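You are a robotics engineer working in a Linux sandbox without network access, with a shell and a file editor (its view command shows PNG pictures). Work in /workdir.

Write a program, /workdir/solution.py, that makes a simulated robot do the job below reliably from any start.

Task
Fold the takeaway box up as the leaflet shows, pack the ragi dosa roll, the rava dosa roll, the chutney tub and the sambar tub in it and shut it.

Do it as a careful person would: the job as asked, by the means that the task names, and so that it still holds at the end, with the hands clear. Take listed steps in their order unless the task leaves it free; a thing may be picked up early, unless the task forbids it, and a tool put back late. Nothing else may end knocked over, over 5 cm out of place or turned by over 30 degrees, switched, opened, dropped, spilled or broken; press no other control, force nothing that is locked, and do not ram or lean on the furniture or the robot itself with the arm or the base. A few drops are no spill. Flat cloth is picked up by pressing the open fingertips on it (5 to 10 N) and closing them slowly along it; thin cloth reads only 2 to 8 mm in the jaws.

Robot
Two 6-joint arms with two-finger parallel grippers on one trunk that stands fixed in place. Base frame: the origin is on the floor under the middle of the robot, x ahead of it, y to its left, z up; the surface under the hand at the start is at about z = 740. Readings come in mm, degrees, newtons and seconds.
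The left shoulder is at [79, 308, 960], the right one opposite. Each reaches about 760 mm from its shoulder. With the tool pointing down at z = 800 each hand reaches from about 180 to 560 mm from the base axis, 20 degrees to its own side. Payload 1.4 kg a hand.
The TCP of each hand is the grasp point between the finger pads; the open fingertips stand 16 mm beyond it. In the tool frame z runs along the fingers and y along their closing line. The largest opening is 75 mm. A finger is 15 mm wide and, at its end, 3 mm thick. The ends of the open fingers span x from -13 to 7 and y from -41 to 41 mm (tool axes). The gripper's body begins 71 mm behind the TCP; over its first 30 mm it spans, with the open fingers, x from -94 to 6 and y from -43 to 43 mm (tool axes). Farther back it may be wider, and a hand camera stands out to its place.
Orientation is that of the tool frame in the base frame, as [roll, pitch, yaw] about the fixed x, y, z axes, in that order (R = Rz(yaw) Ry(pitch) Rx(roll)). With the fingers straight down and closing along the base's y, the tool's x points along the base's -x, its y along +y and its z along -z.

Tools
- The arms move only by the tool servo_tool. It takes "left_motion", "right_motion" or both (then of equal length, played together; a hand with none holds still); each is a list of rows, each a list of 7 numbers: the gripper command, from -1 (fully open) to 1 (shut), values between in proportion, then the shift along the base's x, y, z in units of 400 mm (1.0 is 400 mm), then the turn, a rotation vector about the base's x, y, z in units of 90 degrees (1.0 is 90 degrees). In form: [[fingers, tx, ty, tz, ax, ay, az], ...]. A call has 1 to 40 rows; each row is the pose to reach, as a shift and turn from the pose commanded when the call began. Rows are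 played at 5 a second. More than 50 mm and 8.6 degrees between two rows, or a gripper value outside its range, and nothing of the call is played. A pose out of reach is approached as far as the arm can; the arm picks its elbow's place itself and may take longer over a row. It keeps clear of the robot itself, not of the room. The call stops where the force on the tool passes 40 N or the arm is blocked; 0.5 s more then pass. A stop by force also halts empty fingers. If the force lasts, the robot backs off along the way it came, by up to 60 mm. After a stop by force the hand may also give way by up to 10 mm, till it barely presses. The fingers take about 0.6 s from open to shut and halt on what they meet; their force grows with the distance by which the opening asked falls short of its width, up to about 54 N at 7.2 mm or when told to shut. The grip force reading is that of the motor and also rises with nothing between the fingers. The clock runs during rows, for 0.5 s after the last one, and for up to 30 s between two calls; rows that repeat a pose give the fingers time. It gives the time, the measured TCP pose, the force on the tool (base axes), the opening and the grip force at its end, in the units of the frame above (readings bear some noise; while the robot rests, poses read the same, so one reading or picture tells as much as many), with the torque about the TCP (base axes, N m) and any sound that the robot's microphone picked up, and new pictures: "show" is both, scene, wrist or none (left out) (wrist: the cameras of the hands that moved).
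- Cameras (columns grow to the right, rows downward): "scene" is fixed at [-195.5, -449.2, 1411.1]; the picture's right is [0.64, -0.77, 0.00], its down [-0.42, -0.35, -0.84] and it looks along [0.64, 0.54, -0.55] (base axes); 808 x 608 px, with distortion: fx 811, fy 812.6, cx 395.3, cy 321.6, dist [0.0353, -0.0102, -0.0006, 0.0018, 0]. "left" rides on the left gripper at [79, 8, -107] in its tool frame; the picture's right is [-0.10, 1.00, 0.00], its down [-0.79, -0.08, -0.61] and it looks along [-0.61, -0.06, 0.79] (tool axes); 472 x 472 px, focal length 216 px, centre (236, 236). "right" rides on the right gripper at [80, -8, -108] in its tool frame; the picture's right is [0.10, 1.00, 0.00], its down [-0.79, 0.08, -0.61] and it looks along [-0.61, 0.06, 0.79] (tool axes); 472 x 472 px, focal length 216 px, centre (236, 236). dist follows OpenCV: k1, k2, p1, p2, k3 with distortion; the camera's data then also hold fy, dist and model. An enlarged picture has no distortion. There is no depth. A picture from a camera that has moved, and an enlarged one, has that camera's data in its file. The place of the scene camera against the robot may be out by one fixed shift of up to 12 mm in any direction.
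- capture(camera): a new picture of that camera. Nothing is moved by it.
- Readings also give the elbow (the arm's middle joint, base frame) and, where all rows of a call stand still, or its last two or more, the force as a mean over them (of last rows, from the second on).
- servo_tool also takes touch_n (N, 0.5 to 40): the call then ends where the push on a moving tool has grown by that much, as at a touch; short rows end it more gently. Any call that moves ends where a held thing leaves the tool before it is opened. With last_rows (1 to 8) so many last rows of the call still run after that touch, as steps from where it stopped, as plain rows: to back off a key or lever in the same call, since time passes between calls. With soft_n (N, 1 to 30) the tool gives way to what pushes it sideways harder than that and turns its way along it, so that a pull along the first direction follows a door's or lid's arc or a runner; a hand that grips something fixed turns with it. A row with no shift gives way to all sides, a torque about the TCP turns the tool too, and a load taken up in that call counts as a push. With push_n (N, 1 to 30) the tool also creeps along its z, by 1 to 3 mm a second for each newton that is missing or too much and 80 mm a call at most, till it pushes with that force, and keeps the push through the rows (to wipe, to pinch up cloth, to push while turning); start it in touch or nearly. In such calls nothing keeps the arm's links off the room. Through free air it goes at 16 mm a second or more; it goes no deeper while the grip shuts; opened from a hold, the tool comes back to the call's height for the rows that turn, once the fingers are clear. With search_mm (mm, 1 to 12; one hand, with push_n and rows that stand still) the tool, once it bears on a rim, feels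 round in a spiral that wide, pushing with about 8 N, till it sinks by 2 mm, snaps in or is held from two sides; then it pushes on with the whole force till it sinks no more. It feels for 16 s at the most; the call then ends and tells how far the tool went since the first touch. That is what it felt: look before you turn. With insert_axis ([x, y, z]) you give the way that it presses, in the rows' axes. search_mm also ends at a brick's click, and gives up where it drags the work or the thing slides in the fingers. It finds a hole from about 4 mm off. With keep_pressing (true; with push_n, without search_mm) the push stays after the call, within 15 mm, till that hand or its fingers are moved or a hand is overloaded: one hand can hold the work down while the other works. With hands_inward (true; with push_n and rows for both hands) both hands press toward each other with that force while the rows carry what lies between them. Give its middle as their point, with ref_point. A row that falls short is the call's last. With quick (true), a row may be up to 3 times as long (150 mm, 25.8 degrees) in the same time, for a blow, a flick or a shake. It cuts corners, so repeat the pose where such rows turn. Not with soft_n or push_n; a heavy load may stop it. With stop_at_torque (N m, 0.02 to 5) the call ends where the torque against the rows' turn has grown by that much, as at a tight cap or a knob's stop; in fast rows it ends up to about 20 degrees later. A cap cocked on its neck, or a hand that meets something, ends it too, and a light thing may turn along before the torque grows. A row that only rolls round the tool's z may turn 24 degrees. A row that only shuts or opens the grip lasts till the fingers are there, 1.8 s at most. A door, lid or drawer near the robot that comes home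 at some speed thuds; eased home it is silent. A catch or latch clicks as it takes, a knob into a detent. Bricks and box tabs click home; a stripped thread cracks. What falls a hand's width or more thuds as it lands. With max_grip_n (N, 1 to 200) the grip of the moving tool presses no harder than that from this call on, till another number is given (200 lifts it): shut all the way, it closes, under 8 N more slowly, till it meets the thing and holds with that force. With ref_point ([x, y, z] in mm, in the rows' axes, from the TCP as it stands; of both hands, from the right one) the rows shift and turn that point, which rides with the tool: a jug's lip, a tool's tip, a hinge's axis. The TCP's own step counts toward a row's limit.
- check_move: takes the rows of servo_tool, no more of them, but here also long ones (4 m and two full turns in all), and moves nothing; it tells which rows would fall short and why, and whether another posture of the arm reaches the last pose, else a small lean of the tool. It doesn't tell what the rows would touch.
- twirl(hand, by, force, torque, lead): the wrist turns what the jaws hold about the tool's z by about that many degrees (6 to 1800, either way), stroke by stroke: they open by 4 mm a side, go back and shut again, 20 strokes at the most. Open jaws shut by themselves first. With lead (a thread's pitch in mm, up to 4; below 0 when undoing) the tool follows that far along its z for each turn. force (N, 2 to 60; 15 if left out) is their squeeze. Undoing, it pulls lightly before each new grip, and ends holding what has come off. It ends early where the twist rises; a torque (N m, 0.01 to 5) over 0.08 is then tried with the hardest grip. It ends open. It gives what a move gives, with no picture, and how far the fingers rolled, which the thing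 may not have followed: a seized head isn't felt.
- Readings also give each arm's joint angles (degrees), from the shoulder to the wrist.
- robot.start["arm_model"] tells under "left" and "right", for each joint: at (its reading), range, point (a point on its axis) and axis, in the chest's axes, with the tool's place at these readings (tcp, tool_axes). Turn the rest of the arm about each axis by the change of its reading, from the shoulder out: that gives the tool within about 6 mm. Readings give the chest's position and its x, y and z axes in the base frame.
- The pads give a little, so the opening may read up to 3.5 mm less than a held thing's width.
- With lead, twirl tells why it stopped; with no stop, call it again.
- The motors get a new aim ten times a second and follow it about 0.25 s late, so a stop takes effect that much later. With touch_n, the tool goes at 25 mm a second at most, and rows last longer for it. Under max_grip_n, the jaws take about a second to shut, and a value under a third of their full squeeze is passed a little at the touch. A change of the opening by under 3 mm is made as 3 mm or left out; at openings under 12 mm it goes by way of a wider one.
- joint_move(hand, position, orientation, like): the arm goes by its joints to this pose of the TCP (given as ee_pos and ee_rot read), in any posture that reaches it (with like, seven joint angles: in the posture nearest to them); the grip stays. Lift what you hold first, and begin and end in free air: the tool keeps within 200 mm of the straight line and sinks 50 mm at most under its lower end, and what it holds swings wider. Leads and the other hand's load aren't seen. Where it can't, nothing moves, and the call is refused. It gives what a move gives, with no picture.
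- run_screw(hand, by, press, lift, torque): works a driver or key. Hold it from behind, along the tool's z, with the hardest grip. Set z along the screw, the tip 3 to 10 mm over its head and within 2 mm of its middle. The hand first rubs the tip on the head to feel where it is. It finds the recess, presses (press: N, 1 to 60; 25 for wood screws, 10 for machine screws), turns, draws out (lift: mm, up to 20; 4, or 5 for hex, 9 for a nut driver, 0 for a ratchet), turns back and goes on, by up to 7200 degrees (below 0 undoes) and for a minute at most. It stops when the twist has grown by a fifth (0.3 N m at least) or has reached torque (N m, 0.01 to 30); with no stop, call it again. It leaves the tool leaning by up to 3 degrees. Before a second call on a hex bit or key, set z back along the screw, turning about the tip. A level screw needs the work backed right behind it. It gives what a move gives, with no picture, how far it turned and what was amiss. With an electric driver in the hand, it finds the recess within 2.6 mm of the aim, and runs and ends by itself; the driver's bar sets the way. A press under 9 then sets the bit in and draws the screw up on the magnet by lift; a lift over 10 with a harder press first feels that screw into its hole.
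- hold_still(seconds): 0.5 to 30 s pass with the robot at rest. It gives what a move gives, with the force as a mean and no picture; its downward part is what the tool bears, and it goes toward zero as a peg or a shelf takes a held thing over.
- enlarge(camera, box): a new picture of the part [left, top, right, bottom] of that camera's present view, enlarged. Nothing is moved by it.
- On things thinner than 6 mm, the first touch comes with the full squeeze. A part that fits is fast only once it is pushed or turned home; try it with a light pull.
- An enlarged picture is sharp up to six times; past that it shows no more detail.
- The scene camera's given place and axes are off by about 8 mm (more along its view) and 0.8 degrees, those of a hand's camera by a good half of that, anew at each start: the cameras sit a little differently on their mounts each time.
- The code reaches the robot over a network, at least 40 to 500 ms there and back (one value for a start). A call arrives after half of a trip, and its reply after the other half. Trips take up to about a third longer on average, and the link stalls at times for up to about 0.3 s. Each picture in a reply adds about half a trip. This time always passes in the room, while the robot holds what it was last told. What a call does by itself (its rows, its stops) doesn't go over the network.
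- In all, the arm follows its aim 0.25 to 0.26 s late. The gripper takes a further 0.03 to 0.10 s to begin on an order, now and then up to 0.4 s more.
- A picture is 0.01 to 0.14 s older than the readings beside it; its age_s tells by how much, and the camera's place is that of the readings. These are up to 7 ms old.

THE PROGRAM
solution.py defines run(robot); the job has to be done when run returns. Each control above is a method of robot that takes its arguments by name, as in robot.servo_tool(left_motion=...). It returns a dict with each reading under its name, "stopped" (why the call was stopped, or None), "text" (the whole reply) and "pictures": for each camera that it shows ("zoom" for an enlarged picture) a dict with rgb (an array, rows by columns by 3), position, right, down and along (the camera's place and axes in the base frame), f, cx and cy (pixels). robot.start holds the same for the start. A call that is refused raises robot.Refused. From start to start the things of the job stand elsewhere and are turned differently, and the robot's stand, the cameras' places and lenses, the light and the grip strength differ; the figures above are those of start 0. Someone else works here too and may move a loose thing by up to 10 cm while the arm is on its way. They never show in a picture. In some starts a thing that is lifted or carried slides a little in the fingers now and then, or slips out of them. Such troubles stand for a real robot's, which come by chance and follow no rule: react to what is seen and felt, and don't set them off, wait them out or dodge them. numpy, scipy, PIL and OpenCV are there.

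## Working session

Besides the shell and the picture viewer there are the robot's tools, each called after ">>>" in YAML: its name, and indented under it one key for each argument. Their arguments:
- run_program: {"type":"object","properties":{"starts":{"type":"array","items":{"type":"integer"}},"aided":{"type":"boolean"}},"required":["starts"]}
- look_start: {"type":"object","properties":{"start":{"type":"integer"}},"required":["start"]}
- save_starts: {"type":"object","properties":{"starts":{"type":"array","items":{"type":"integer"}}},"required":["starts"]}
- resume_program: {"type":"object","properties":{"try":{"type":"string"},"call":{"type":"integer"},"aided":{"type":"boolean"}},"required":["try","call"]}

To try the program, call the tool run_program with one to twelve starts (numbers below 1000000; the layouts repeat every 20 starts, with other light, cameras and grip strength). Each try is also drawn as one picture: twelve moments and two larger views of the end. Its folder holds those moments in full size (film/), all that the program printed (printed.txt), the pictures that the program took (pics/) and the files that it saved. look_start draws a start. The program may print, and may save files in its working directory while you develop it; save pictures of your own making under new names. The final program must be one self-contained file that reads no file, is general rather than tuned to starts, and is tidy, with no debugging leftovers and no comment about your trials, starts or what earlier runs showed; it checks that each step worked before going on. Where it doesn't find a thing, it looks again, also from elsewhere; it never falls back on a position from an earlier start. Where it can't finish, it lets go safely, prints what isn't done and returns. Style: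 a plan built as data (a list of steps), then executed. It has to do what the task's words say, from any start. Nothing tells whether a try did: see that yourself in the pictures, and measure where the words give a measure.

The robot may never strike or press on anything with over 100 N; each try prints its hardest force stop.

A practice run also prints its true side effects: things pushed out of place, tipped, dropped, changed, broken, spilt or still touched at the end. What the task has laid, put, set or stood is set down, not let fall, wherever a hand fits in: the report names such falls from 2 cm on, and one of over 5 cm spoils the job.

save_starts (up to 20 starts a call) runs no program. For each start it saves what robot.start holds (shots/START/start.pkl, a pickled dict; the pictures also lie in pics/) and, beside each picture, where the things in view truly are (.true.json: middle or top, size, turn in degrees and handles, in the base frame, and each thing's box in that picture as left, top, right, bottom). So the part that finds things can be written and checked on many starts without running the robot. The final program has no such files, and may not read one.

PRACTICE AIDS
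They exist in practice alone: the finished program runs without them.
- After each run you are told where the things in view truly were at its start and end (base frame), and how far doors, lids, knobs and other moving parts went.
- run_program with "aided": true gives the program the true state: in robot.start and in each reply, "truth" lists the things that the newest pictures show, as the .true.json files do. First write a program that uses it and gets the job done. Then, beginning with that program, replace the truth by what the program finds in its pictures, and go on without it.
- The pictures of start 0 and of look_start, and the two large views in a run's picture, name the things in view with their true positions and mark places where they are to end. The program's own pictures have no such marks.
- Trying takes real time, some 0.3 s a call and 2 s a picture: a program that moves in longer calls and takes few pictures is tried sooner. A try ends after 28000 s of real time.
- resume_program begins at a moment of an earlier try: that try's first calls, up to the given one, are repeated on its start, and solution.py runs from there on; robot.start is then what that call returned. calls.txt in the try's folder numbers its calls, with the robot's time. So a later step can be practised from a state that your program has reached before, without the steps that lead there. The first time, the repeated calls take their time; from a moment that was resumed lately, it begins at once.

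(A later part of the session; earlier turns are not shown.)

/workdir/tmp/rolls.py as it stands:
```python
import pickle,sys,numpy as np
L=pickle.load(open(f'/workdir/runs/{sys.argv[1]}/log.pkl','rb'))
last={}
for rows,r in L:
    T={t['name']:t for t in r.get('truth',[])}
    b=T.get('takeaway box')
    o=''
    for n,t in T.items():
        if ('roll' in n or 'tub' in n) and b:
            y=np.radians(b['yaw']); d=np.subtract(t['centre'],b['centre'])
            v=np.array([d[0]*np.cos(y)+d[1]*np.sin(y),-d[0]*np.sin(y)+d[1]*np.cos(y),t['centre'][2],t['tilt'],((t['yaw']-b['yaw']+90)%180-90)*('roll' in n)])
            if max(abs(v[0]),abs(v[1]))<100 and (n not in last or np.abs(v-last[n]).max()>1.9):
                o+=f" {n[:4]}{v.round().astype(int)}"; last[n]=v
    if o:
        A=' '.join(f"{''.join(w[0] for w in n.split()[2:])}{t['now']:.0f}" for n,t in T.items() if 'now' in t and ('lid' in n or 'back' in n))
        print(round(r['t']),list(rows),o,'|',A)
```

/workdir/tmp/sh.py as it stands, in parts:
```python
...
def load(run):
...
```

```bash
cd /workdir; cat s/e_cell.py | sed -n 1,260p; tail -30 runs/108_start174/detail.txt | cut -c1-250
```

```text
# ------------------------------------------------------------ the workplace

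GOOD = 14.0  # margin with which a planned move counts as safe
STAND = 165.0  # the robot's stand reaches out this far over the table
UNSEEN = 530.0  # the hands go no farther out before the table has been seen
SWEEPS = (0, 60, -50)  # how far to the side the hands look the table over, time after time
SURE = 0.6  # how well a picture has to bear the box out


def fan(leans, azimuths=range(0, 360, 30), cameras=range(0, 360, 30)):
    """Tool axes that point down, or lean from that, in every direction."""
    ways = [(0, 0)] * (0 in leans) + [(lean, a) for lean in leans if lean for a in azimuths]
    lean, azimuth, camera = np.array([(*way, c) for way in ways for c in cameras], float).T
    return aim(mix(-UP, heading(azimuth), lean), heading(camera)), lean


class Cell:
    """The robot, and what it knows of the table before it."""

    def __init__(self, robot):
        self.robot, self.arms = robot, Arms(robot)
        self.box, self.level, self.table_edge = None, TABLE, 0.0
        self.things, self.packed = {}, {}  # those on the table, and the (u, v, turn) of those in the box
        self.fixtures = np.array(list(itertools.product([UNSEEN], range(-700, 701, 20), TABLE + np.arange(0, 360, 20))))
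        self.mirrored = False  # whether the blank lay with its front wall to the right
        self.cameras = {}  # each hand's tint and mount
        self.retries = 0  # how often the present piece of work has been tried in vain
        self.unfit = []  # hands and postures that have just failed to serve
        self.last_had = None  # where to look first for a thing that is neither among those on the table nor in the box

    def contents(self, box=None):
        box = box or self.box
        return {name: Thing(name, *box.at(u, v)[:2], box.yaw + yaw, TABLE + CARD) for name, (u, v, yaw) in self.packed.items()}

    def loads(self):
        return {**self.things, **self.contents()}

    def forget(self, name, place):
        self.things.pop(name, None), self.packed.pop(name, None)
        self.last_had = np.r_[place[:2], TABLE]

    def clutter(self, *without):
        """Points on all that is neither the box nor in it."""
        return np.vstack([self.fixtures] + [thing.points for name, thing in self.things.items() if name not in without])

    def tree(self, box=None, without=()):
        box_points = [] if box is None else [box.points(without)]
        return cKDTree(np.vstack([self.clutter()] + box_points))

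    def travel(self, hand, tip, R, width):
        self.arms.travel(hand, tip, R, width, self.tree(self.box), self.level)

    def park(self, *hands):
        for hand in hands or HANDS:
            if norm(self.arms.sent(hand)[0] - PARKED[hand][0]) > 5:
                self.travel(hand, *PARKED[hand], self.arms.jaws[hand])

    def vantage(self, hand, points, wanted, distances=(300, 360, 420), camera=180):
        """Bring a hand's camera to where it sees these points along a wanted direction; False if it can't."""
        R = np.tile(fan((0, 10, 20, 30, 40, 50), range(0, 360, 20))[0], (len(distances), 1, 1))
        distance = np.repeat(distances, len(R) // len(distances))
        sight = mix(R[..., 2], -R[..., 0], 11)
        eyes = (points.min(axis=0) + points.max(axis=0)) / 2 - times(distance, sight)
        tips = eyes - R @ CAMERA
        balls, margin = body(hand, tips, R, OPEN)
        tree = cKDTree(np.vstack([self.tree(self.box).data, points]))
        room = np.minimum(arm_gap(balls, self.arms.balls(OTHER[hand])), clearance(balls, tree) - 15)
        margin = np.minimum(np.minimum(margin, room), tips[:, 2] - self.level - 60)
        x, y, z = np.moveaxis((points[::len(points) // 80 + 1] - eyes[:, None]) @ R, -1, 0)
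        shown = ((x < 0.14 * z) & (x > -0.55 * z) & (np.abs(y) < 0.8 * z - 0.6 * x)).mean(axis=1)
        score = 80 * shown - 40 * norm(sight - wanted) + 4 * R[..., 0] @ heading(camera) - 0.08 * distance
        best = np.argmax(score + 10 * np.minimum(margin, 15))
        if margin[best] > 5:
            self.arms.travel(hand, tips[best], R[best], OPEN, tree, self.level)
        return margin[best] > 5

    def picture(self, hand):
        picture = self.robot.capture(camera=hand)["pictures"][hand]
        return picture, hand, self.arms.joints(hand), self.arms.balls(OTHER[hand])

    def look(self, hand):
        return View(*self.picture(hand), *self.cameras[hand])

    def sweep(self, offset):
        """Pictures of the whole table."""
        pictures = []
        for hand, s in zip(HANDS, (1, -1)):
            self.park(OTHER[hand])
            for x, y in ((560, 430 + offset), (290, 430 + offset), (290, 110 + offset), (560, 110 + offset)):
                row = np.linspace([x, s * y - 300, TABLE], [x, s * y + 300, TABLE], 21)
                if self.vantage(hand, row, unit(row[10] - [230, s * (0.8 * y + 30), 1120]), (340 + 0.2 * x,)):
                    pictures.append(self.picture(hand))
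        self.park()
        return pictures

    def explore(self, offset):
        """Find the blank, the things and the leaflet, and learn from the blank how cameras and joints are off."""
        self.box, pictures, views = None, self.sweep(offset), []
        for hand in HANDS:
            tint = tint_of([picture for picture, by, _, _ in pictures if by == hand])
            own = [picture for picture in pictures if picture[1] == hand]
            mounts = np.array([View(*picture, tint, np.zeros(3)).mount_error() for picture in own])
            self.cameras[hand] = tint, np.ma.median(np.ma.masked_invalid(mounts), axis=0).filled(0)
            views += [View(*picture, *self.cameras[hand]) for picture in own]
        card = [(from_above(views, lambda view: view.card - 0.5, TABLE), stencil(420, blank_shape))]
        guess, found = match(card, range(0, 360, 5))[0], []
        for place in (guess, match(card, guess[2] + np.arange(150, 211, 5))[0]):
            box = calibrate(Box(*place, TABLE), views)
            found.append((likeness(box, views), box))
        self.box = calibrate(max(found, key=lambda pair: pair[0])[1], views)
        self.take_stock(views)
        for hand, s in zip(HANDS, (1, -1)):
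            for azimuth, camera in ((-90, 90), (-20, 270)):
                if self.vantage(hand, self.box.points(), mix(-UP, heading(s * azimuth), 35), (280, 320), s * camera):
                    views.append(self.look(hand))
            self.park(hand)
        self.box = calibrate(self.box, views)
        if min(fits(self.box, view) for view in views) < SURE:
            raise Trouble("the pictures do not agree on where the blank lies")
        self.take_stock(views)

    def take_stock(self, views):
        missing = [name for name in LOOKS if not self.spot(name, views, 0.43)]
        known = np.vstack([self.box.points()] + [thing.points for thing in self.things.values()])
        self.table_edge, self.fixtures = read_table(views, known)
        if missing:
            raise Trouble(f"the {missing[0]} is not to be seen")

    def spot(self, name, views, least=0.5):
        """Note where the pictures show a thing, on the table or in the box; False if they don't."""
        known = self.loads()
        place, score = spot(name, views, [known[other].foot[:2] for other in known if other != name and "platter" not in (name, other)])
        note("spot", name[:4], place, round(float(score), 2), quiet=True)
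        if score < least:
            return False
        box, platter = self.box, self.things.get("platter")
        u, v, _ = (np.r_[place[:2], TABLE] - box.origin) @ np.column_stack([box.U, box.V, UP])
        self.things.pop(name, None), self.packed.pop(name, None)
        if abs(u) < SIDE_U and abs(v) < END_V and box.angles["inner wall"] > 60:
            self.packed[name] = u, v, place[2] - box.yaw
        else:
            on_platter = name != "platter" and platter and norm(place[:2] - platter.foot[:2]) < 70
            self.things[name] = Thing(name, *place, TABLE + (4 if on_platter else 0))
        return True

    def seek(self, name):
        """Look for a thing from above: where it was last had, then all over the table."""
        points = self.last_had + 110 * heading(np.arange(0, 360, 30))
        for hand in sorted(HANDS, key=lambda hand: norm(self.last_had - SHOULDER[hand])):
            found = self.vantage(hand, points, -UP, (290, 340)) and self.spot(name, [self.look(hand)])
            self.park(hand)
            if found:
                return
        for offset in SWEEPS:
            if self.spot(name, [View(*picture, *self.cameras[picture[1]]) for picture in self.sweep(offset)], 0.43):
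                return
        raise Trouble(f"the {name} is not to be seen")

    def survey(self, loose=(), former=None, thorough=False):
        """Look the box over from both sides, and from farther off if it is not as expected or things went wrong.

        former: the box before the last piece of work, which may have come to nothing.
        """
        guesses, views = [self.box] + ([former.moved(*self.box.place)] if former else []), []
        for distances, lean in (((300, 360, 420), 30), ((440,), 12), ((400,), 45)):
            for hand in HANDS:
                toward = unit((self.box.origin - SHOULDER[hand]) * [0.4, 1, 0])
                if self.vantage(hand, np.vstack([box.points() for box in guesses]), mix(-UP, toward, lean), distances):
                    views.append(self.look(hand))
                self.park(hand)
            if thorough and lean == 30:
                continue
            self.box = find_again(guesses, views, loose)
            note_box("survey", self, views)
            support = [fits(self.box, view) for view in views] or [0]
            if min(support) > 0.75:
                break
            locked = min(guesses[0].angles[name] for name in FRONT_CREASES) > 75
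            guesses, loose = guesses + [self.box], [*loose, *(LID_CREASES if locked else ALL_CREASES)]
        if np.mean(support) < SURE + 0.05:
            self.box = guesses[0]
            raise Trouble("the box cannot be made out")
        for name in PLACES:
            if self.box.angles["back wall"] > 25 and self.box.angles["lid"] < 50:
                self.spot(name, views)

    def confirm(self, hand, *loose, held=None, sure=SURE):
        """See from where a hand stands now just how the box lies to it."""
        for _ in range(2):
            fit, box, bias = self.recognise(self.look(hand), loose, held)
            if fit >= sure - 0.04 * min(self.retries, 4) and norm(box.origin - self.box.origin) < 30:
                self.box, self.arms.bias[hand] = box, bias
                return
            self.arms.go(hand, (None,), rest=4, carrying=held is not None)
        self.unfit.append((hand, self.arms.command[hand]))
        raise Trouble("the box is not where it was")

    def recognise(self, view, loose, held):
        """How well the box fits one picture, the box so fitted, and the error of the camera's place."""
        others = [thing.points for thing in self.contents().values() if self.box.angles["lid"] < 50]
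        view.hide(np.vstack(others + [view.eye if held is None else held]), 10)
        found = []
        for sprung in [[]] + [[{name: self.box.angles[name] + np.arange(-27, 10, 3)} for name in loose]] * bool(loose):
            view.shift(-view.error)
            box = refine(scan(self.box, [view], sprung), [view], (12, 9, 7, 5, 4, 3), dict.fromkeys(loose, 4.0), drift=10)
            note_box("confirm", self, [view], box)
            found.append((fits(box, view) - 0.08 * len(found), box, view.error[3:]))
            if found[0][0] > 0.75:
                break
        return max(found, key=lambda option: option[0])

    def retreat(self):
        """Let go, take both hands away from whatever they are at, and park them."""
        arms, tree = self.arms, self.tree(self.box)
        for hand in sorted(HANDS, key=lambda hand: -arms.pose(hand)[0][2]):
            tip, R = arms.pose(hand)
            gripping = arms.grip(hand) > 1 and arms.width(hand) > 0.8
            width = min(arms.width(hand) + 26 * gripping, OPEN)
            ways = unit([-R[:, 2], UP - R[:, 2], UP, *(UP + heading(a) for a in range(0, 360, 45))])
            balls, margin = body(hand, tip + times([[25], [50], [75]], ways), R * np.ones((3, len(ways), 1, 1)), width)
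            room = np.minimum(clearance(balls, tree), arm_gap(balls, arms.balls(OTHER[hand]))).clip(max=25).mean(axis=0)
            if not gripping and clearance(body(hand, tip, R, width)[0], tree) > 40 and tip[2] > self.level + 60:
                continue
            for way in ways[np.argsort(-room - 3 * np.minimum(margin.min(axis=0), 0) + np.arange(len(ways)).clip(max=3) * 2)][:4]:
                with contextlib.suppress(Trouble):
                    arms.go(hand, (arms.pose(hand)[0], R, width), step=15, rest=3, max_grip_n=200)
                    arms.go(hand, (tip + 75 * way,), step=15)
                    break
        for hand in HANDS * 2:
            with contextlib.suppress(Trouble):
                self.park(hand)
        while self.unfit:
            hand, posture = self.unfit.pop()
            BARRED[hand].append(posture)

    def free(self, box, poses):
        """Room round the box at each of these (x, y, yaw), and whether the table bears it there."""
        local = (box.points()[::5] - box.origin) @ np.column_stack([box.U, box.V, UP])
        x, y, yaw = np.asarray(poses, float).T
        tree, room = self.tree(), np.full(len(x), 30.0)
        for u, v, z in local:
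            points = np.c_[x + u * cos(yaw) - v * sin(yaw), y + u * sin(yaw) + v * cos(yaw), np.full(len(x), self.level + z)]
            room = np.minimum.reduce([room, tree.query(points, distance_upper_bound=30)[0], points[:, 0] - STAND + 60 * (z < 15)])
        borne = x - SIDE_U * np.abs(cos(yaw)) - END_V * np.abs(sin(yaw)) - self.table_edge + 30
        return np.minimum(room, borne)


def judge(hand, tips, R, widths, forces, tree):
    """Balls that a hand sweeps in a piece of work, as it is and as it is commanded, and its least margin."""
    balls, margin = body(hand, tips, R, widths)
    aimed, aimed_margin = body(hand, *pushing(hand, tips, R, forces), widths)
    least = min(margin.min(), aimed_margin.min() + 8, clearance(balls, tree).min() * 2)
    return np.concatenate([balls, aimed]), least


class Hold:
    """One hand's shut fingers pressing the box to the table, or standing as a stop for it, while the other works."""
    AXES, LEANS = fan((0, 15, 28, 40))
    HOVER = 85
[676 t=1484] spot samb [313.  -14.9   0. ] 0.17
[676 t=1484] 1484s ct -1000
[676 t=1484] arrange None [367.1   6.5 278.6] 0.0 None
[688 t=1544] survey [368.   6. 279.] [4.5 4.2 0.6] [0.85, 0.83, 0.81, 0.88] fw=87 wt=90 iw=90 bw=40 l=40 lf=61 rs=91 rlw=85(79) rfe=93(90) rbe=91 ls=90 llw=73 lfe=92 lbe=87
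[688 t=1544] spot ragi [375.4 -48.9  99. ] 0.71
[688 t=1544] spot rava [368.3  -3.8  99. ] 0.81
[688 t=1544] spot chut [356. -28.   0.] 0.12
[688 t=1544] spot samb [312.8 -15.6   0. ] 0.16
[688 t=1544] 1544s ct -1000
[688 t=1544] arrange None [367.5   6.2 278.6] 0.0 None
[700 t=1605] survey [367.   6. 279.] [4.4 4.4 0.6] [0.83, 0.81, 0.81, 0.87] fw=87 wt=90 iw=90 bw=40 l=40 lf=60 rs=92 rlw=85(79) rfe=93(90) rbe=91 ls=90 llw=74 lfe=93 lbe=87
[700 t=1605] spot ragi [375.5 -48.   99. ] 0.69
[700 t=1605] spot rava [368.1  -3.5  99. ] 0.8
[700 t=1605] spot chut [356. -28.   0.] 0.13
[700 t=1605] spot samb [312.9 -15.8   0. ] 0.17
[700 t=1605] 1605s ct -1000
[700 t=1605] arrange None [367.4   6.4 278.6] 0.0 None
[712 t=1667] survey [368.   7. 279.] [4.9 5.  0.6] [0.78, 0.86, 0.8, 0.86] fw=87 wt=90 iw=91 bw=39 l=41 lf=60 rs=94(90) rlw=85(79) rfe=93(90) rbe=91 ls=91 llw=74 lfe=93 lbe=87
[712 t=1667] spot ragi [375.8 -48.1  97.5] 0.68
[712 t=1667] spot rava [368.6  -2.9  99. ] 0.77
[712 t=1667] spot chut [356. -28.   0.] 0.12
[712 t=1667] spot samb [312.6 -16.    0. ] 0.17
[712 t=1667] 1667s ct -1000
[712 t=1667] arrange None [367.9   7.  278.6] 0.0 None
[724 t=1730] survey [367.   7. 279.] [4.4 5.2 0.6] [0.85, 0.87, 0.8, 0.85] fw=87 wt=90 iw=90 bw=39 l=41 lf=60 rs=93(90) rlw=85(79) rfe=94(90) rbe=92 ls=91 llw=75 lfe=93(90) lbe=86
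[724 t=1730] spot ragi [375.4 -47.3  99. ] 0.68
[724 t=1730] spot rava [368.2  -3.1  99. ] 0.78
[724 t=1730] spot chut [356. -28.   0.] 0.13
[724 t=1730] spot samb [312. -16.   0.] 0.19
[724 t=1730] 1730s ct -1000
```

```bash
cd /workdir; cat s/g_plan.py; grep -n -i "pack\|held\|  at \|rdr" runs/108_start168/detail.txt | cut -c1-250; python3 tmp/rolls.py 108_start168 2>&1 | tail -40; cat tmp/st.py
```

```text
# ---------------------------------------------------------------- the plan

# A step works on its parts, in the order that suits the hands, till each one's progress has reached the aim.
# If that fails in so many tries, the least will do. place: where the box had best stand, front wall to the left.
# undone: tells whether later work has spoilt the step, so that it has to be done again.
Step = collections.namedtuple("Step", "what work parts progress aim least tries place undone", defaults=[lambda cell: False])
SETBACKS = 5  # how often the plan may go back


def angle(cell, name):
    return cell.box.angles[name]


def front_rolled(cell, name):
    rolled = min(cell.box.angles[crease] + 15 * (crease != "front wall") for crease in FRONT_CREASES)
    return rolled if cell.arms.clicks >= 2 else min(rolled, 82)


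def back_raised(cell, name):
    return min(cell.box.angles["back wall"], cell.box.angles["lid"] + 12)


def back_fell(cell):
    return angle(cell, "back wall") < 20 and not cell.packed


def lid_lowered(cell, name):
    angles = cell.box.angles
    allowance = 10 * (lid_turn(cell.box) > 143)  # so far down, a wing is hard to see, and splayed wide unless it is inside
    return min(angles["back wall"] + 8, angles["lid"] + 36, *(angles[name] + allowance for name in panels("wing")))


def lid_sprang_up(cell):
    return lid_turn(cell.box) < 160 and lid_lowered(cell, "lid") < 76


def lid_shut(cell, name):
    total = lid_turn(cell.box)
    allowance = np.clip(6 * (total - 171), 20, 45)  # the lower the lid, the flatter what is left outside has to lie
    return min(total - 90, *(cell.box.angles[name] + allowance for name in ("lid flap", *panels("wing"))))


def packed(cell, name):
    return -misplacement(cell, name)


def panels(ending):
    return [name for name in NAMES if name.endswith(ending)]


PLAN = [
    Step("stand the side walls up", SideFold, panels("side"), angle, 84, 78, 9, (390, 40, 170)),
    Step("fold the four ears in", ear_fold, panels("ear"), angle, 82, 76, 7, (390, 40, 180)),
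    Step("roll the front wall over the ears", FrontFold, ["front wall"], front_rolled, 84, 80, 8, (390, 40, 180)),
    Step("raise the back wall and the lid", BackFold, ["back wall"], back_raised, 32, 18, 5, (390, 100, 180), back_fell),
    Step("fold the lid's wings", wing_fold, panels("wing"), angle, 62, 52, 7, (365, 0, 270)),
    Step("fold the lid's flap", flap_fold, ["lid flap"], angle, 60, 50, 7, (365, 0, 270)),
    *(Step(f"pack the {name}", pack, [name], packed, -11, -22, 7, (365, 0, 270)) for name in PLACES),
    Step("lower the lid, wings inside", Lower, ["lid"], lid_lowered, 83, 80, 7, (385, 0, 268), lid_sprang_up),
    Step("shut the lid, flap inside", Shut, ["lid"], lid_shut, 87, 84, 7, None),
]


def carry_out(cell, index):
    """Do a step of the plan, looking at the box after each try; tells with which step to go on."""
    step = PLAN[index]
    tries = dict.fromkeys(step.parts, step.tries)
    BARRED.update({hand: [] for hand in HANDS})
    while todo := [part for part in step.parts if tries[part] and step.progress(cell, part) < step.aim]:
        def best_work(box):
            return max(((step.work(cell, box, part), part) for part in todo), key=lambda pair: pair[0].margin)

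        work, part, former, troubled = None, todo[0], cell.box, False
        note_state(cell, step.what)
        try:
            cell.retries = step.tries - tries[part]
            work, part = arrange(cell, best_work, step.place)
            cell.retries = step.tries - tries[part]
            work.run()
            cell.park()
        except Trouble as trouble:
            print(f"{part}: {trouble}")
            troubled = True
            cell.retreat()
        tries[part] -= 1
        try:
            cell.survey(work.loose if work else (), former, troubled or tries[part] < step.tries - 2)
        except Trouble as trouble:
            print(f"looking at the box: {trouble}")
            cell.retreat()
            cell.survey(work.loose if work else (), former, True)
        if part in PLACES and part not in cell.loads():
            cell.seek(part)
        note(f"{cell.arms.reading['t']:.0f}s", AB(part), f"{step.progress(cell, part):.0f}", *([f"({TRUTH[part]['now']:.0f})"] if "now" in TRUTH.get(part, {}) else []), same_line=True)
        for earlier in range(index):
            if PLAN[earlier].undone(cell):
                return earlier
    if min(step.progress(cell, part) for part in step.parts) < step.least:
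        raise Trouble("it did not come out as it should")
    return index + 1


def run(robot):
    cell, done, setbacks = Cell(robot), 0, 0
    try:
        for offset in SWEEPS:
            try:
                cell.explore(offset)
                break
            except Trouble as trouble:
                print(f"looking round: {trouble}")
                cell.retreat()
        else:
            raise Trouble("the things of the job were not found")
        cell.mirrored = abs(wrap(cell.box.yaw)) < 90
        while done < len(PLAN):
            before, done = done, carry_out(cell, done)
            setbacks += done < before
            if setbacks > SETBACKS:
                raise Trouble("the work keeps coming undone")
        print("The box is folded, packed and shut.")
    except Trouble as trouble:
        cell.retreat()
        print(f"Stopped, as {trouble}. Not done: " + "; ".join(step.what for step in PLAN[done:]))
314:[632 t=1203] pack ragi dosa roll right 18 [ 0.  -0.2 -1. ] [ 0.1 -0.3  7. ]
317:[640 t=1214]   held 26.9 3.8
319:[645 t=1223]   at 26.9 3.8 [ 0.   0.2 -1.8]
325:[654 t=1244] 1244s rdr -3
327:[654 t=1244] pack rava dosa roll right 24 [-0.2 -0.2 -1. ] [-0.3 -0.4 10.2]
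330:[664 t=1260]   held 24.3 2.2
332:[669 t=1269]   at 24.3 2.6 [ 0.1 -0.1 -0.8]
340:[690 t=1331] 1331s rdr -5
342:[690 t=1331] pack chutney tub left 35 [ 0.  0. -1.] [0. 0. 7.]
345:[697 t=1370]   held 54.4 11.7
347:[702 t=1379]   at 55.0 10.2 [ 0.3  0.2 -1.3]
355:[711 t=1402] pack sambar tub left 27 [ 0.  0. -1.] [0. 0. 7.]
358:[718 t=1414]   held 55.4 7.9
360:[723 t=1422]   at 55.4 7.7 [ 0.6  0.3 -6. ]
1220 ['right']  ragi[ 56   0 823   1   0] | rbe87 rlw77 bw43 lbe89
1221 ['right']  ragi[ 55  -1 766   1   0] | rbe87 bw43 lbe89
1223 ['right']  ragi[ 55  -1 755   0   0] | rbe87 bw43 lbe89
1266 ['right']  rava[  8   3 824   3   1] | rbe87 lbe89 bw43
1267 ['right']  rava[  8   3 769   3   1] | rbe87 lbe89 bw43
1269 ['right']  rava[  8   3 757   3   1] | rbe87 lbe89 bw43
1270 ['right']  rava[  8   3 755   1   1] | rbe87 lbe89 bw43
1376 ['left']  chut[-44  40 824   1   0] | lbe89 llw76 bw43 l35 rbe87
1378 ['left']  chut[-48  37 767   2   0] | lbe89 bw43 rbe87 llw76
1379 ['left']  chut[-48  37 758   2   0] | lbe89 bw43 rbe87 llw76
1381 ['left']  chut[-48  37 757   0   0] | lbe89 bw43 rbe87 llw76
1419 ['left']  samb[-45 -33 826   0   0] | lbe89 bw43 llw76
1420 ['left']  samb[-47 -37 769   0   0] | lbe89 bw43 rbe87
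1422 ['left']  samb[-46 -34 760   1   0] | lbe89 bw43 rbe87
1423 ['left']  samb[-45 -32 757   0   0] | lbe89 bw42 rbe86
1465 ['left', 'right']  rava[  9   5 755   1   1] chut[-47  39 757   0   0] | llw120 rlw121 l62 lf62
"""cell from a saved state: cell_at(run, call)"""
import sys,pickle,os,time,glob
os.chdir('/workdir')
src=open('/workdir/solution.py').read(); G={}; exec(src,G); globals().update({k:v for k,v in G.items() if not k.startswith('__')})
class NoRobot:
    def __init__(s):
        s.start=pickle.load(open(glob.glob('shots/*/start.pkl')[0],'rb'))
def states(run): return pickle.load(open(f'runs/{run}/states.pkl','rb'))
def cell_at(run,call):
    cell=Cell(NoRobot()); restore(cell,[s for n,_,s in states(run) if n==call][0]); return cell
def plot(cell,name='tmp/m.png'):
    im=np.full((700,1400,3),255,np.uint8)
    for pts,col in ((cell.fixtures,(0,0,255)),(cell.box.points(),(0,128,0)),*((t.points,(255,0,0)) for t in cell.things.values())):
        for x,y,z in pts: cv2.circle(im,(int(700-y),int(800-x)),1,col,-1)
    cv2.imwrite(name,im)
```

```bash
cd /workdir; sed -n 325,334p runs/108_start168/detail.txt | cut -c1-200; sed -n 655,668p runs/108_start168/calls.txt | cut -c1-260; python3 - <<'E'
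import pickle
L=pickle.load(open('runs/108_start168/log.pkl','rb'))
print(type(L),len(L)); print(L[0] if not isinstance(L[0],dict) else list(L[0]))
E
cat s/z_dev.py; grep -n "spot chut" runs/108_start174/detail.txt | awk '$NF>0.3'; grep -n arrange runs/108_start174/detail.txt | tail -9
```

```text
[654 t=1244] 1244s rdr -3
[654 t=1244] arrange rava dosa roll [363.8   2.4 -89.9] 28 None
[654 t=1244] pack rava dosa roll right 24 [-0.2 -0.2 -1. ] [-0.3 -0.4 10.2]
[656 t=1248] spot rava [ 500.9 -372.2    9.5] 0.77
[658 t=1250] spot rava [ 500.5 -375.6    9.5] 0.78
[664 t=1260]   held 24.3 2.2
[667 t=1266] confirm [365.   1. -89.] [4.8 7.2 1.6] [0.81] [-0.  -0.3 -0.  -0.1  0.1 -1.3] fw=90 wt=89 iw=90 bw=41 l=37 lf=62 rs=93 rlw=77 rfe=91 rbe=87 ls=91 llw=77 lfe=92 lbe=89
[669 t=1269]   at 24.3 2.6 [ 0.1 -0.1 -0.8]
[678 t=1290] survey [364.  -0. -90.] [3.8 5.7 1. ] [0.88, 0.75] fw=89 wt=89 iw=90 bw=40 l=37 lf=63 rs=94(90) rlw=77 rfe=92 rbe=86 ls=90 llw=76 lfe=92 lbe=89
[684 t=1305] survey [364.   1. -90.] [4.1 7.  1. ] [0.88, 0.75, 0.89, 0.82] fw=89 wt=89 iw=90 bw=39 l=39 lf=61 rs=94(90) rlw=79 rfe=92 rbe=86 ls=91 llw=77 lfe=92 lbe=89
655 1248.3 s servo_tool
656 1248.3 s capture
657 1249.9 s servo_tool
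658 1249.9 s capture
659 1251.9 s servo_tool
660 1253.3 s servo_tool
661 1255.2 s servo_tool
662 1256.8 s servo_tool
663 1257.8 s servo_tool
664 1259.7 s servo_tool
665 1261.1 s servo_tool
666 1265.9 s servo_tool
667 1266.0 s capture
668 1267.4 s servo_tool
<class 'list'> 661
({'right': [(array([ 320.46861063, -163.40528391,  954.52685157]), array([[-0.99999813, -0.00152254, -0.00118822],
       [-0.00152634,  0.99999371,  0.00320144],
       [ 0.00118334,  0.00320325, -0.99999417]]), 74.9), (array([ 328.83656068, -199.27391334,  946.87890365]), array([[-9.99998895e-01, -1.30561005e-03, -7.11088446e-04],
       [-1.30762412e-03,  9.99995114e-01,  2.83931097e-03],
       [ 7.07377938e-04,  2.84023767e-03, -9.99995716e-01]]), 74.9), (array([ 332.80655572, -236.57219984,  938.90866194]), array([[-9.99999365e-01, -1.08116937e-03, -3.18253689e-04],
       [-1.08193072e-03,  9.99996530e-01,  2.40191473e-03],
       [ 3.15655708e-04,  2.40225753e-03, -9.99997065e-01]]), 74.9), (array([ 332.08368255, -273.48318289,  930.88124154]), array([[-9.99999633e-01, -8.56466453e-04, -3.46687936e-05],
       [-8.56531389e-04,  9.99997793e-01,  1.91849997e-03],
       [ 3.30255862e-05,  1.91852896e-03, -9.99998159e-01]]), 74.9), (array([ 326.57139019, -310.52819259,  922.54685471]), array([[-9.99999796e-01, -6.24301602e-04,  1.38585282e-04],
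       [-6.24108152e-04,  9.99998837e-01,  1.39157373e-03],
       [-1.39453882e-04,  1.39148695e-03, -9.99999022e-01]]), 74.9), (array([ 316.08269148, -346.93588797,  913.91374585]), array([[-9.99999908e-01, -3.84748872e-04,  1.88296540e-04],
       [-3.84590381e-04,  9.99999572e-01,  8.41019040e-04],
       [-1.88620041e-04,  8.40946546e-04, -9.99999629e-01]]), 74.9), (array([ 301.08791393, -380.87812571,  905.25485699]), array([[-9.99999984e-01, -1.45169432e-04,  1.08842462e-04],
       [-1.45136069e-04,  9.99999943e-01,  3.06468870e-04],
       [-1.08886946e-04,  3.06453068e-04, -9.99999947e-01]]), 74.9), (array([ 290., -400.,  900.]), array([[-1.00000000e+00,  1.22446557e-16, -6.66726366e-21],
       [ 1.22409520e-16,  1.00000000e+00,  1.95120597e-20],
       [ 5.42161436e-21, -5.35351878e-20, -1.00000000e+00]]), 74.9)]}, {'stopped': None, 't': 2.2, 'left_ee_pos': [305.9, 554.6, 953.3], 'left_ee_rot': [179.4, -0.1, -179.8], 'left_wrist_force': [0.5, 0.1, -0.1], 'left_ft_torque': [0.02, -0.01, -0.01], 'left_width': 74.9, 'left_finger_force': 0.1, 'left_joint angles': [-41.1, 25.2, 0.0, 79.8, 74.7, 90.5, -40.9], 'left_elbow': [160.0, 386.9, 1198.9], 'right_ee_pos': [291.4, -401.5, 916.7], 'right_ee_rot': [-179.8, -0.3, 180.0], 'right_wrist_force': [2.4, -0.1, 0.4], 'right_ft_torque': [-0.04, 0.01, -0.02], 'right_width': 74.9, 'right_finger_force': 0.1, 'right_joint angles': [-20.0, 6.7, 0.0, 112.1, 61.4, 90.3, -20.1], 'right_elbow': [108.1, -317.1, 1221.9], "right joints allow a turn about the tool's z of": [150.0, -100.0], 'chest position': [-0.0, -0.1, 960.0], 'chest axes': [[1.0, 0.0, 0.0], [0.0, 1.0, 0.0], [0.0, 0.0, 1.0]], 'truth': [{'name': 'takeaway box', 'centre': [393.0, 65.0, 741.0], 'size': [183.0, 193.0, 3.0], 'yaw': 16.0, 'tilt': 0, 'foot_top_z': [740.0,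 743.0]}, {'name': 'ragi dosa roll', 'centre': [433.0, -387.0, 756.0], 'size': [32.0, 140.0, 25.0], 'yaw': 12.0, 'tilt': 0, 'foot_top_z': [744.0, 769.0]}, {'name': 'takeaway box inside', 'top': [393.0, 67.0, 743.0], 'size': [156.0, 156.0], 'yaw': 16.0}, {'name': 'rava dosa roll', 'centre': [493.0, -377.0, 756.0], 'size': [32.0, 140.0, 25.0], 'yaw': 9.0, 'tilt': 0, 'foot_top_z': [744.0, 769.0]}, {'name': 'chutney tub', 'centre': [345.0, 513.0, 754.0], 'size': [56.0, 56.0, 28.0], 'yaw': -39.0, 'tilt': 0, 'foot_top_z': [740.0, 768.0]}, {'name': 'sambar tub', 'centre': [551.0, 340.0, 754.0], 'size': [56.0, 56.0, 28.0], 'yaw': -77.0, 'tilt': 0, 'foot_top_z': [740.0, 768.0]}, {'name': 'steel dosa platter', 'centre': [463.0, -382.0, 744.0], 'size': [125.0, 185.0, 8.0], 'yaw': 10.0, 'tilt': 0, 'foot_top_z': [740.0, 748.0]}, {'name': 'takeaway box lid flap', 'centre': [294.0, 406.0, 741.0], 'handles': [[290.0, 420.0, 741.0]], 'moves': 'turns', 'axis': [0.96, 0.28, 0.0], 'pivot': [300.0, 385.0, 741.0], 'now': 0.0, 'shut_open': [90.0, 0.0]}, {'name': 'takeaway box right lid wing', 'centre': [428.0, 331.0, 741.0], 'handles': [[440.0, 347.0, 741.0]], 'moves': 'turns', 'axis': [0.28, -0.96, 0.0], 'pivot': [409.0, 322.0, 741.0], 'now': 0.0, 'shut_open': [90.0, 0.0]}, {'name': 'takeaway box lid', 'centre': [326.0, 297.0, 741.0], 'moves': 'turns', 'axis': [0.96, 0.28, 0.0], 'pivot': [351.0, 209.0, 741.0], 'now': 0.0, 'shut_open': [90.0, 0.0]}, {'name': 'takeaway box left lid wing', 'centre': [221.0, 270.0, 741.0], 'handles': [[202.0, 278.0, 741.0]], 'moves': 'turns', 'axis': [-0.28, 0.96, 0.0], 'pivot': [242.0, 273.0, 741.0], 'now': 0.0, 'shut_open': [90.0, 0.0]}, {'name': 'takeaway box left front ear', 'centre': [314.0, -85.0, 741.0], 'handles': [[331.0, -104.0, 741.0]], 'moves': 'turns',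 'axis': [-0.96, -0.28, 0.0], 'pivot': [306.0, -57.0, 741.0], 'now': -0.0, 'shut_open': [90.0, 0.0]}, {'name': 'takeaway box inner wall', 'centre': [445.0, -110.0, 741.0], 'handles': [[450.0, -127.0, 741.0]], 'moves': 'turns', 'axis': [-0.96, -0.28, 0.0], 'pivot': [437.0, -85.0, 741.0], 'now': -0.0, 'shut_open': [90.0, 0.0]}, {'name': 'takeaway box wall top', 'centre': [436.0, -82.0, 741.0], 'moves': 'turns', 'axis': [-0.96, -0.28, 0.0], 'pivot': [435.0, -78.0, 741.0], 'now': -0.0, 'shut_open': [90.0, 0.0]}, {'name': 'takeaway box front wall', 'centre': [428.0, -53.0, 741.0], 'moves': 'turns', 'axis': [-0.96, -0.28, 0.0], 'pivot': [420.0, -27.0, 741.0], 'now': -0.0, 'shut_open': [90.0, 0.0]}, {'name': 'takeaway box back wall', 'centre': [359.0, 184.0, 741.0], 'moves': 'turns', 'axis': [0.96, 0.28, 0.0], 'pivot': [366.0, 158.0, 741.0], 'now': -0.0, 'shut_open': [90.0, 0.0]}]})
# development aids (not part of the final program)
import pickle
np.set_printoptions(precision=1, suppress=True, linewidth=200)
TRUTH, FRESH, SHOTS, LOG, DETAIL, CELLS = {}, set(), [], [], [], []
AB = lambda n: "".join(w[0] for w in n.split())


def absorb(reply):
    if "truth" in reply:
        FRESH.clear()
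    for t in reply.get("truth", []):
        n = t["name"].replace("takeaway box ", ""); TRUTH[n] = t; FRESH.add(n)


def note(*words, quiet=False, same_line=False):
    f = lambda w: f"{w:.0f}" if isinstance(w, float) and abs(w) > 1 else {AB(k): round(v) for k, v in w.items()} if isinstance(w, dict) else w
    line = " ".join(str(f(w)) for w in words)
    DETAIL.append(f"[{len(LOG) + len(SHOTS)} t={CELLS[-1].arms.reading['t']:.0f}] " + line)
    if not quiet:
        print(line, end=" | " if same_line else "\n")


def true_angles():
    return " ".join(f"{AB(n)}={t['now']:.0f}" for n, t in sorted(TRUTH.items()) if n in FRESH and "now" in t and abs(t["now"]) > 1.6)


def note_box(tag, cell, views, box=None):
    box, b = box or cell.box, TRUTH.get("takeaway box")
    miss = np.r_[box.origin[:2] - b["centre"][:2], wrap(box.yaw - b["yaw"])] if b else ""
    parts = [f"{AB(n)}={a:.0f}" + (f"({TRUTH[n]['now']:.0f})" if n in FRESH and abs(TRUTH[n]["now"] - a) > 3 else "")
             for n, a in box.angles.items() if n != "base" and (abs(a) > 3 or n in FRESH and abs(TRUTH[n]["now"]) > 3)]
    note(tag, box.place.round(), miss, [round(float(fits(box, v)), 2) for v in views], *([views[0].error] if tag == "confirm" else []), *parts, quiet=True)
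    SHOTS[-1]["fit"] = (box.place, box.angles)


def trace(lane, finger):
    note("   lane %.0f,%.0f F%.0f,%.0f" % (*lane.where(finger), *lane.felt(finger)), true_angles(), quiet=True)


_play, _picture, _init = Arms.play, Cell.picture, Cell.__init__
def _logged(self, rows, *a):
    reading = self.reading
    try:
        return _play(self, rows, *a)
    finally:
        absorb(self.reading)
        LOG.append((rows, {k: v for k, v in self.reading.items() if k not in ("pictures", "text")}))
def _shot(cell, hand):
    out = _picture(cell, hand)
    SHOTS.append(dict(n=len(LOG) + len(SHOTS), args=({k: v for k, v in out[0].items() if k != "rgb"}, *out[1:]), lens=dict(cell.cameras), known=dict(TRUTH), fresh=set(FRESH), zeros={h: z.copy() for h, z in ZEROS.items()},
                      box=cell.box and (cell.box.place, cell.box.angles), packed=dict(cell.packed)))
    return out
class Spy:
    def __init__(self, robot): self.robot = robot
    def __getattr__(self, name): return getattr(self.robot, name)
    def capture(self, **k):
        reply = self.robot.capture(**k); absorb(reply); return reply
def _made(cell, robot):
    _init(cell, Spy(robot)); CELLS.append(cell); absorb(robot.start)
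Arms.play, Cell.picture, Cell.__init__ = _logged, _shot, _made


def state(cell):
    return dict(box=cell.box and (cell.box.place, cell.box.angles), things={n: (*t.foot[:2], t.yaw, t.foot[2]) for n, t in cell.things.items()}, packed=dict(cell.packed),
                fixtures=cell.fixtures, table_edge=cell.table_edge, mirrored=cell.mirrored, cameras=dict(cell.cameras), zeros={h: z.copy() for h, z in ZEROS.items()})
def restore(cell, s):
    cell.box = Box(*s["box"][0], TABLE, s["box"][1]); cell.things = {n: Thing(n, *t) for n, t in s["things"].items()}
    cell.packed, cell.fixtures, cell.table_edge, cell.cameras = dict(s["packed"]), s["fixtures"], s["table_edge"], s["cameras"]
    cell.mirrored = s["mirrored"]
    for h in HANDS: ZEROS[h][:] = s["zeros"][h]
STATES = []
def note_state(cell, tag):
    STATES.append((len(LOG) + len(SHOTS), tag, state(cell)))


_run = run
def run(robot):
    try:
        _run(robot)
    finally:
        pickle.dump(LOG, open("log.pkl", "wb")); pickle.dump(SHOTS, open("shots.pkl", "wb")); pickle.dump(STATES, open("states.pkl", "wb"))
        open("detail.txt", "w").write("\n".join(DETAIL) + "\n")
3:[19 t=27] spot chut [233.7 368.    0. ] 0.84
8:[29 t=48] spot chut [233.7 368.    0. ] 0.8
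223:[395 t=750] spot chut [237.1 367.2   0. ] 0.46
324:[609 t=1279] spot chut [170.2 402.3   0. ] 0.67
330:[624 t=1316] spot chut [344.  10.   0.] 0.53
342:[664 t=1423] spot chut [173.5 404.    0. ] 0.66
296:[564 t=1186] arrange ragi dosa roll [366.7   8.8 279. ] 24 None
309:[585 t=1230] arrange rava dosa roll [366.3   7.7 279. ] 29 None
322:[607 t=1274] arrange chutney tub [366.6   7.8 278.8] 17 None
332:[625 t=1318] arrange chutney tub [367.7   6.4 278.7] 11 None
344:[664 t=1423] arrange None [367.2   6.9 278.6] 0.0 None
351:[676 t=1484] arrange None [367.1   6.5 278.6] 0.0 None
358:[688 t=1544] arrange None [367.5   6.2 278.6] 0.0 None
365:[700 t=1605] arrange None [367.4   6.4 278.6] 0.0 None
372:[712 t=1667] arrange None [367.9   7.  278.6] 0.0 None
```

```bash
cd /workdir; python3 - <<'E'
import pickle
L=pickle.load(open('runs/108_start168/log.pkl','rb'))
for rows,r in L:
    if 1205<r['t']<1226 or 1247<r['t']<1272:
        h=list(rows)[0]
        tr={t['name']:t for t in r.get('truth',[])}
        print(r['t'],h,len(rows[h]),'ask',round(rows[h][-1][2],1),'w',r[h+'_width'],'f',r[h+'_finger_force'],r.get('heard'), r[h+'_ee_pos'], [(k[:4],v['centre'],v['size'],v['yaw'],v.get('tilt')) for k,v in tr.items() if 'roll' in k])
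E
sed -n 322,345p runs/108_start174/detail.txt | cut -c1-200; grep -i "broken\|side eff" -r runs/108_start168/*.txt | head
```

```text
1206.0 right 12 ask 50 w 49.9 f 0.1 None [437.4, -383.7, 827.1] [('ragi', [434.0, -387.0, 756.0], [32.0, 140.0, 25.0], 12.0, 0), ('rava', [493.0, -377.0, 756.0], [32.0, 140.0, 25.0], 9.0, 0)]
1207.5 right 3 ask 50 w 49.9 f 0.0 None [436.7, -385.6, 808.6] [('ragi', [434.0, -387.0, 756.0], [32.0, 140.0, 25.0], 12.0, 0), ('rava', [493.0, -377.0, 756.0], [32.0, 140.0, 25.0], 9.0, 0)]
1209.5 right 5 ask 50 w 49.9 f 0.0 None [436.3, -388.7, 769.1] [('ragi', [434.0, -387.0, 756.0], [32.0, 140.0, 25.0], 12.0, 0), ('rava', [493.0, -377.0, 756.0], [32.0, 140.0, 25.0], 9.0, 0)]
1210.9 right 3 ask 34.0 w 33.9 f 0.1 None [435.5, -389.0, 768.8] [('ragi', [436.0, -386.0, 756.0], [32.0, 140.0, 25.0], 12.0, 0), ('rava', [493.0, -377.0, 756.0], [32.0, 140.0, 25.0], 9.0, 0)]
1213.9 right 6 ask 27.2 w 26.9 f 3.8 None [436.0, -387.5, 768.2] [('ragi', [436.0, -386.0, 756.0], [32.0, 140.0, 25.0], 12.0, 0), ('rava', [493.0, -377.0, 756.0], [32.0, 140.0, 25.0], 9.0, 0)]
1213.9 right 8 ask 27.2 w 26.9 f 3.8 None [436.0, -387.5, 768.2] [('ragi', [436.0, -386.0, 756.0], [32.0, 140.0, 25.0], 12.0, 0), ('rava', [493.0, -377.0, 756.0], [32.0, 140.0, 25.0], 9.0, 0)]
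1215.2 right 4 ask 27.2 w 26.9 f 3.7 None [433.7, -386.6, 806.0] [('ragi', [433.0, -385.0, 793.0], [32.0, 140.0, 25.0], 12.0, 0), ('rava', [493.0, -377.0, 756.0], [32.0, 140.0, 25.0], 9.0, 0)]
1219.7 right 19 ask 27.2 w 26.9 f 4.6 None [364.4, -64.6, 835.8] [('ragi', [359.0, -62.0, 823.0], [32.0, 140.0, 25.0], 89.0, 1), ('rava', [493.0, -377.0, 756.0], [32.0, 140.0, 25.0], 9.0, 0)]
1221.2 right 4 ask 27.2 w 26.9 f 4.4 None [361.5, -62.6, 778.7] [('ragi', [358.0, -61.0, 766.0], [32.0, 140.0, 25.0], 89.0, 1), ('rava', [493.0, -377.0, 756.0], [32.0, 140.0, 25.0], 9.0, 0)]
1222.6 right 4 ask 27.2 w 26.9 f 3.8 None [362.2, -63.3, 767.8] [('ragi', [358.0, -61.0, 755.0], [32.0, 140.0, 25.0], 89.0, 0), ('rava', [493.0, -377.0, 756.0], [32.0, 140.0, 25.0], 9.0, 0)]
1224.4 right 5 ask 36.0 w 35.8 f 0.2 None [362.2, -63.3, 767.8] [('ragi', [358.0, -61.0, 755.0], [32.0, 140.0, 25.0], 89.0, 0), ('rava', [493.0, -377.0, 756.0], [32.0, 140.0, 25.0], 9.0, 0)]
1225.9 right 5 ask 36.0 w 35.8 f 0.0 None [360.5, -63.2, 835.2] [('ragi', [358.0, -61.0, 755.0], [32.0, 140.0, 25.0], 89.0, 0), ('rava', [493.0, -377.0, 756.0], [32.0, 140.0, 25.0], 9.0, 0)]
1248.3 right 13 ask 50 w 49.9 f 0.1 None [500.8, -368.6, 832.7] [('ragi', [358.0, -61.0, 755.0], [32.0, 140.0, 25.0], 89.0, 0), ('rava', [493.0, -377.0, 756.0], [32.0, 140.0, 25.0], 9.0, 0)]
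1249.9 right 3 ask 50 w 49.9 f 0.1 None [496.7, -371.6, 811.9] [('ragi', [358.0, -61.0, 755.0], [32.0, 140.0, 25.0], 89.0, 0), ('rava', [493.0, -377.0, 756.0], [32.0, 140.0, 25.0], 9.0, 0)]
1251.9 right 5 ask 50 w 49.9 f 0.2 None [494.6, -375.5, 772.7] [('ragi', [358.0, -61.0, 755.0], [32.0, 140.0, 25.0], 89.0, 0), ('rava', [493.0, -377.0, 756.0], [32.0, 140.0, 25.0], 9.0, 0)]
1253.3 right 3 ask 34.0 w 33.9 f 0.2 None [495.2, -376.2, 773.0] [('ragi', [358.0, -61.0, 755.0], [32.0, 140.0, 25.0], 89.0, 0), ('rava', [493.0, -376.0, 756.0], [32.0, 140.0, 25.0], 9.0, 0)]
1256.8 right 5 ask 27.2 w 27.2 f 0.3 None [494.9, -376.4, 772.9] [('ragi', [358.0, -61.0, 755.0], [32.0, 140.0, 25.0], 89.0, 0), ('rava', [494.0, -377.0, 756.0], [32.0, 140.0, 25.0], 9.0, 1)]
1256.8 right 8 ask 27.2 w 27.2 f 0.3 None [494.9, -376.4, 772.9] [('ragi', [358.0, -61.0, 755.0], [32.0, 140.0, 25.0], 89.0, 0), ('rava', [494.0, -377.0, 756.0], [32.0, 140.0, 25.0], 9.0, 1)]
1259.7 right 3 ask 24.1 w 24.3 f 2.2 None [495.9, -376.7, 772.9] [('ragi', [358.0, -61.0, 755.0], [32.0, 140.0, 25.0], 89.0, 0), ('rava', [494.0, -376.0, 756.0], [32.0, 140.0, 25.0], 9.0, 2)]
1259.7 right 6 ask 24.1 w 24.3 f 2.2 None [495.9, -376.7, 772.9] [('ragi', [358.0, -61.0, 755.0], [32.0, 140.0, 25.0], 89.0, 0), ('rava', [494.0, -376.0, 756.0], [32.0, 140.0, 25.0], 9.0, 2)]
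1261.1 right 4 ask 24.1 w 24.3 f 2.1 None [495.1, -376.5, 810.0] [('ragi', [358.0, -61.0, 755.0], [32.0, 140.0, 25.0], 89.0, 0), ('rava', [494.0, -376.0, 793.0], [32.0, 140.0, 25.0], 9.0, 2)]
1265.9 right 21 ask 24.1 w 24.3 f 2.2 None [365.0, -13.4, 840.5] [('ragi', [358.0, -61.0, 755.0], [32.0, 140.0, 25.0], 89.0, 0), ('rava', [363.0, -14.0, 824.0], [32.0, 140.0, 25.0], 90.0, 3)]
1267.4 right 4 ask 24.1 w 24.3 f 2.5 None [366.4, -14.1, 785.2] [('ragi', [358.0, -61.0, 755.0], [32.0, 140.0, 25.0], 89.0, 0), ('rava', [363.0, -14.0, 769.0], [32.0, 140.0, 25.0], 90.0, 3)]
1268.8 right 4 ask 24.1 w 24.3 f 2.6 None [366.3, -14.2, 773.4] [('ragi', [358.0, -61.0, 755.0], [32.0, 140.0, 25.0], 89.0, 0), ('rava', [363.0, -14.0, 757.0], [32.0, 140.0, 25.0], 90.0, 3)]
1270.5 right 5 ask 36.0 w 36.2 f 0.2 None [366.3, -14.1, 773.3] [('ragi', [358.0, -61.0, 755.0], [32.0, 140.0, 25.0], 89.0, 0), ('rava', [363.0, -14.0, 755.0], [32.0, 140.0, 25.0], 90.0, 1)]
[607 t=1274] arrange chutney tub [366.6   7.8 278.8] 17 None
[607 t=1274] pack chutney tub left 13 [-0.3  0.3 -0.9] [-0.9  1.1  8.3]
[609 t=1279] spot chut [170.2 402.3   0. ] 0.67
[622 t=1313] survey [368.   6. 279.] [4.7 4.4 0.7] [0.85, 0.79, 0.8, 0.87] fw=88 wt=90 iw=90 bw=40 l=39 lf=61 rs=92 rlw=84(79) rfe=92 rbe=91 ls=90 llw=74 lfe=92 lbe=86
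[622 t=1313] spot ragi [375.7 -47.5 100.5] 0.7
[622 t=1313] spot rava [368.6  -3.5  99. ] 0.8
[622 t=1313] spot chut [356. -28.   0.] 0.11
[622 t=1313] spot samb [312.6 -16.2   0. ] 0.16
[624 t=1316] spot chut [344.  10.   0.] 0.53
[625 t=1318] 1318s ct -44
[625 t=1318] arrange chutney tub [367.7   6.4 278.7] 11 None
[625 t=1318] pack chutney tub left 7 [-0.  0. -1.] [0. 0. 7.]
[627 t=1351] spot chut [356. -28.   0.] 0.19
[640 t=1386] survey [367.   7. 279.] [4.2 4.9 0.6] [0.86, 0.82, 0.81, 0.82] fw=87 wt=90 iw=90 bw=40 l=40 lf=61 rs=92 rlw=85(79) rfe=92 rbe=91 ls=90 llw=74 lfe=92 lbe=87
[640 t=1386] spot ragi [375.3 -47.6  99. ] 0.69
[640 t=1386] spot rava [368.   -3.4  99. ] 0.8
[640 t=1386] spot chut [356. -28.   0.] 0.12
[640 t=1386] spot samb [312.8 -13.6   0. ] 0.16
[642 t=1390] spot chut [356. -28.   0.] 0.19
[645 t=1396] spot chut [356. -28.   0.] 0.13
[664 t=1423] spot chut [173.5 404.    0. ] 0.66
[664 t=1423] 1423s ct -1000
[664 t=1423] arrange None [367.2   6.9 278.6] 0.0 None
[676 t=1484] survey [367.   7. 279.] [4.1 4.5 0.6] [0.86, 0.78, 0.78, 0.88] fw=87 wt=90 iw=90 bw=40 l=40 lf=61 rs=92 rlw=85(79) rfe=93 rbe=91 ls=90 llw=74 lfe=92 lbe=87
```

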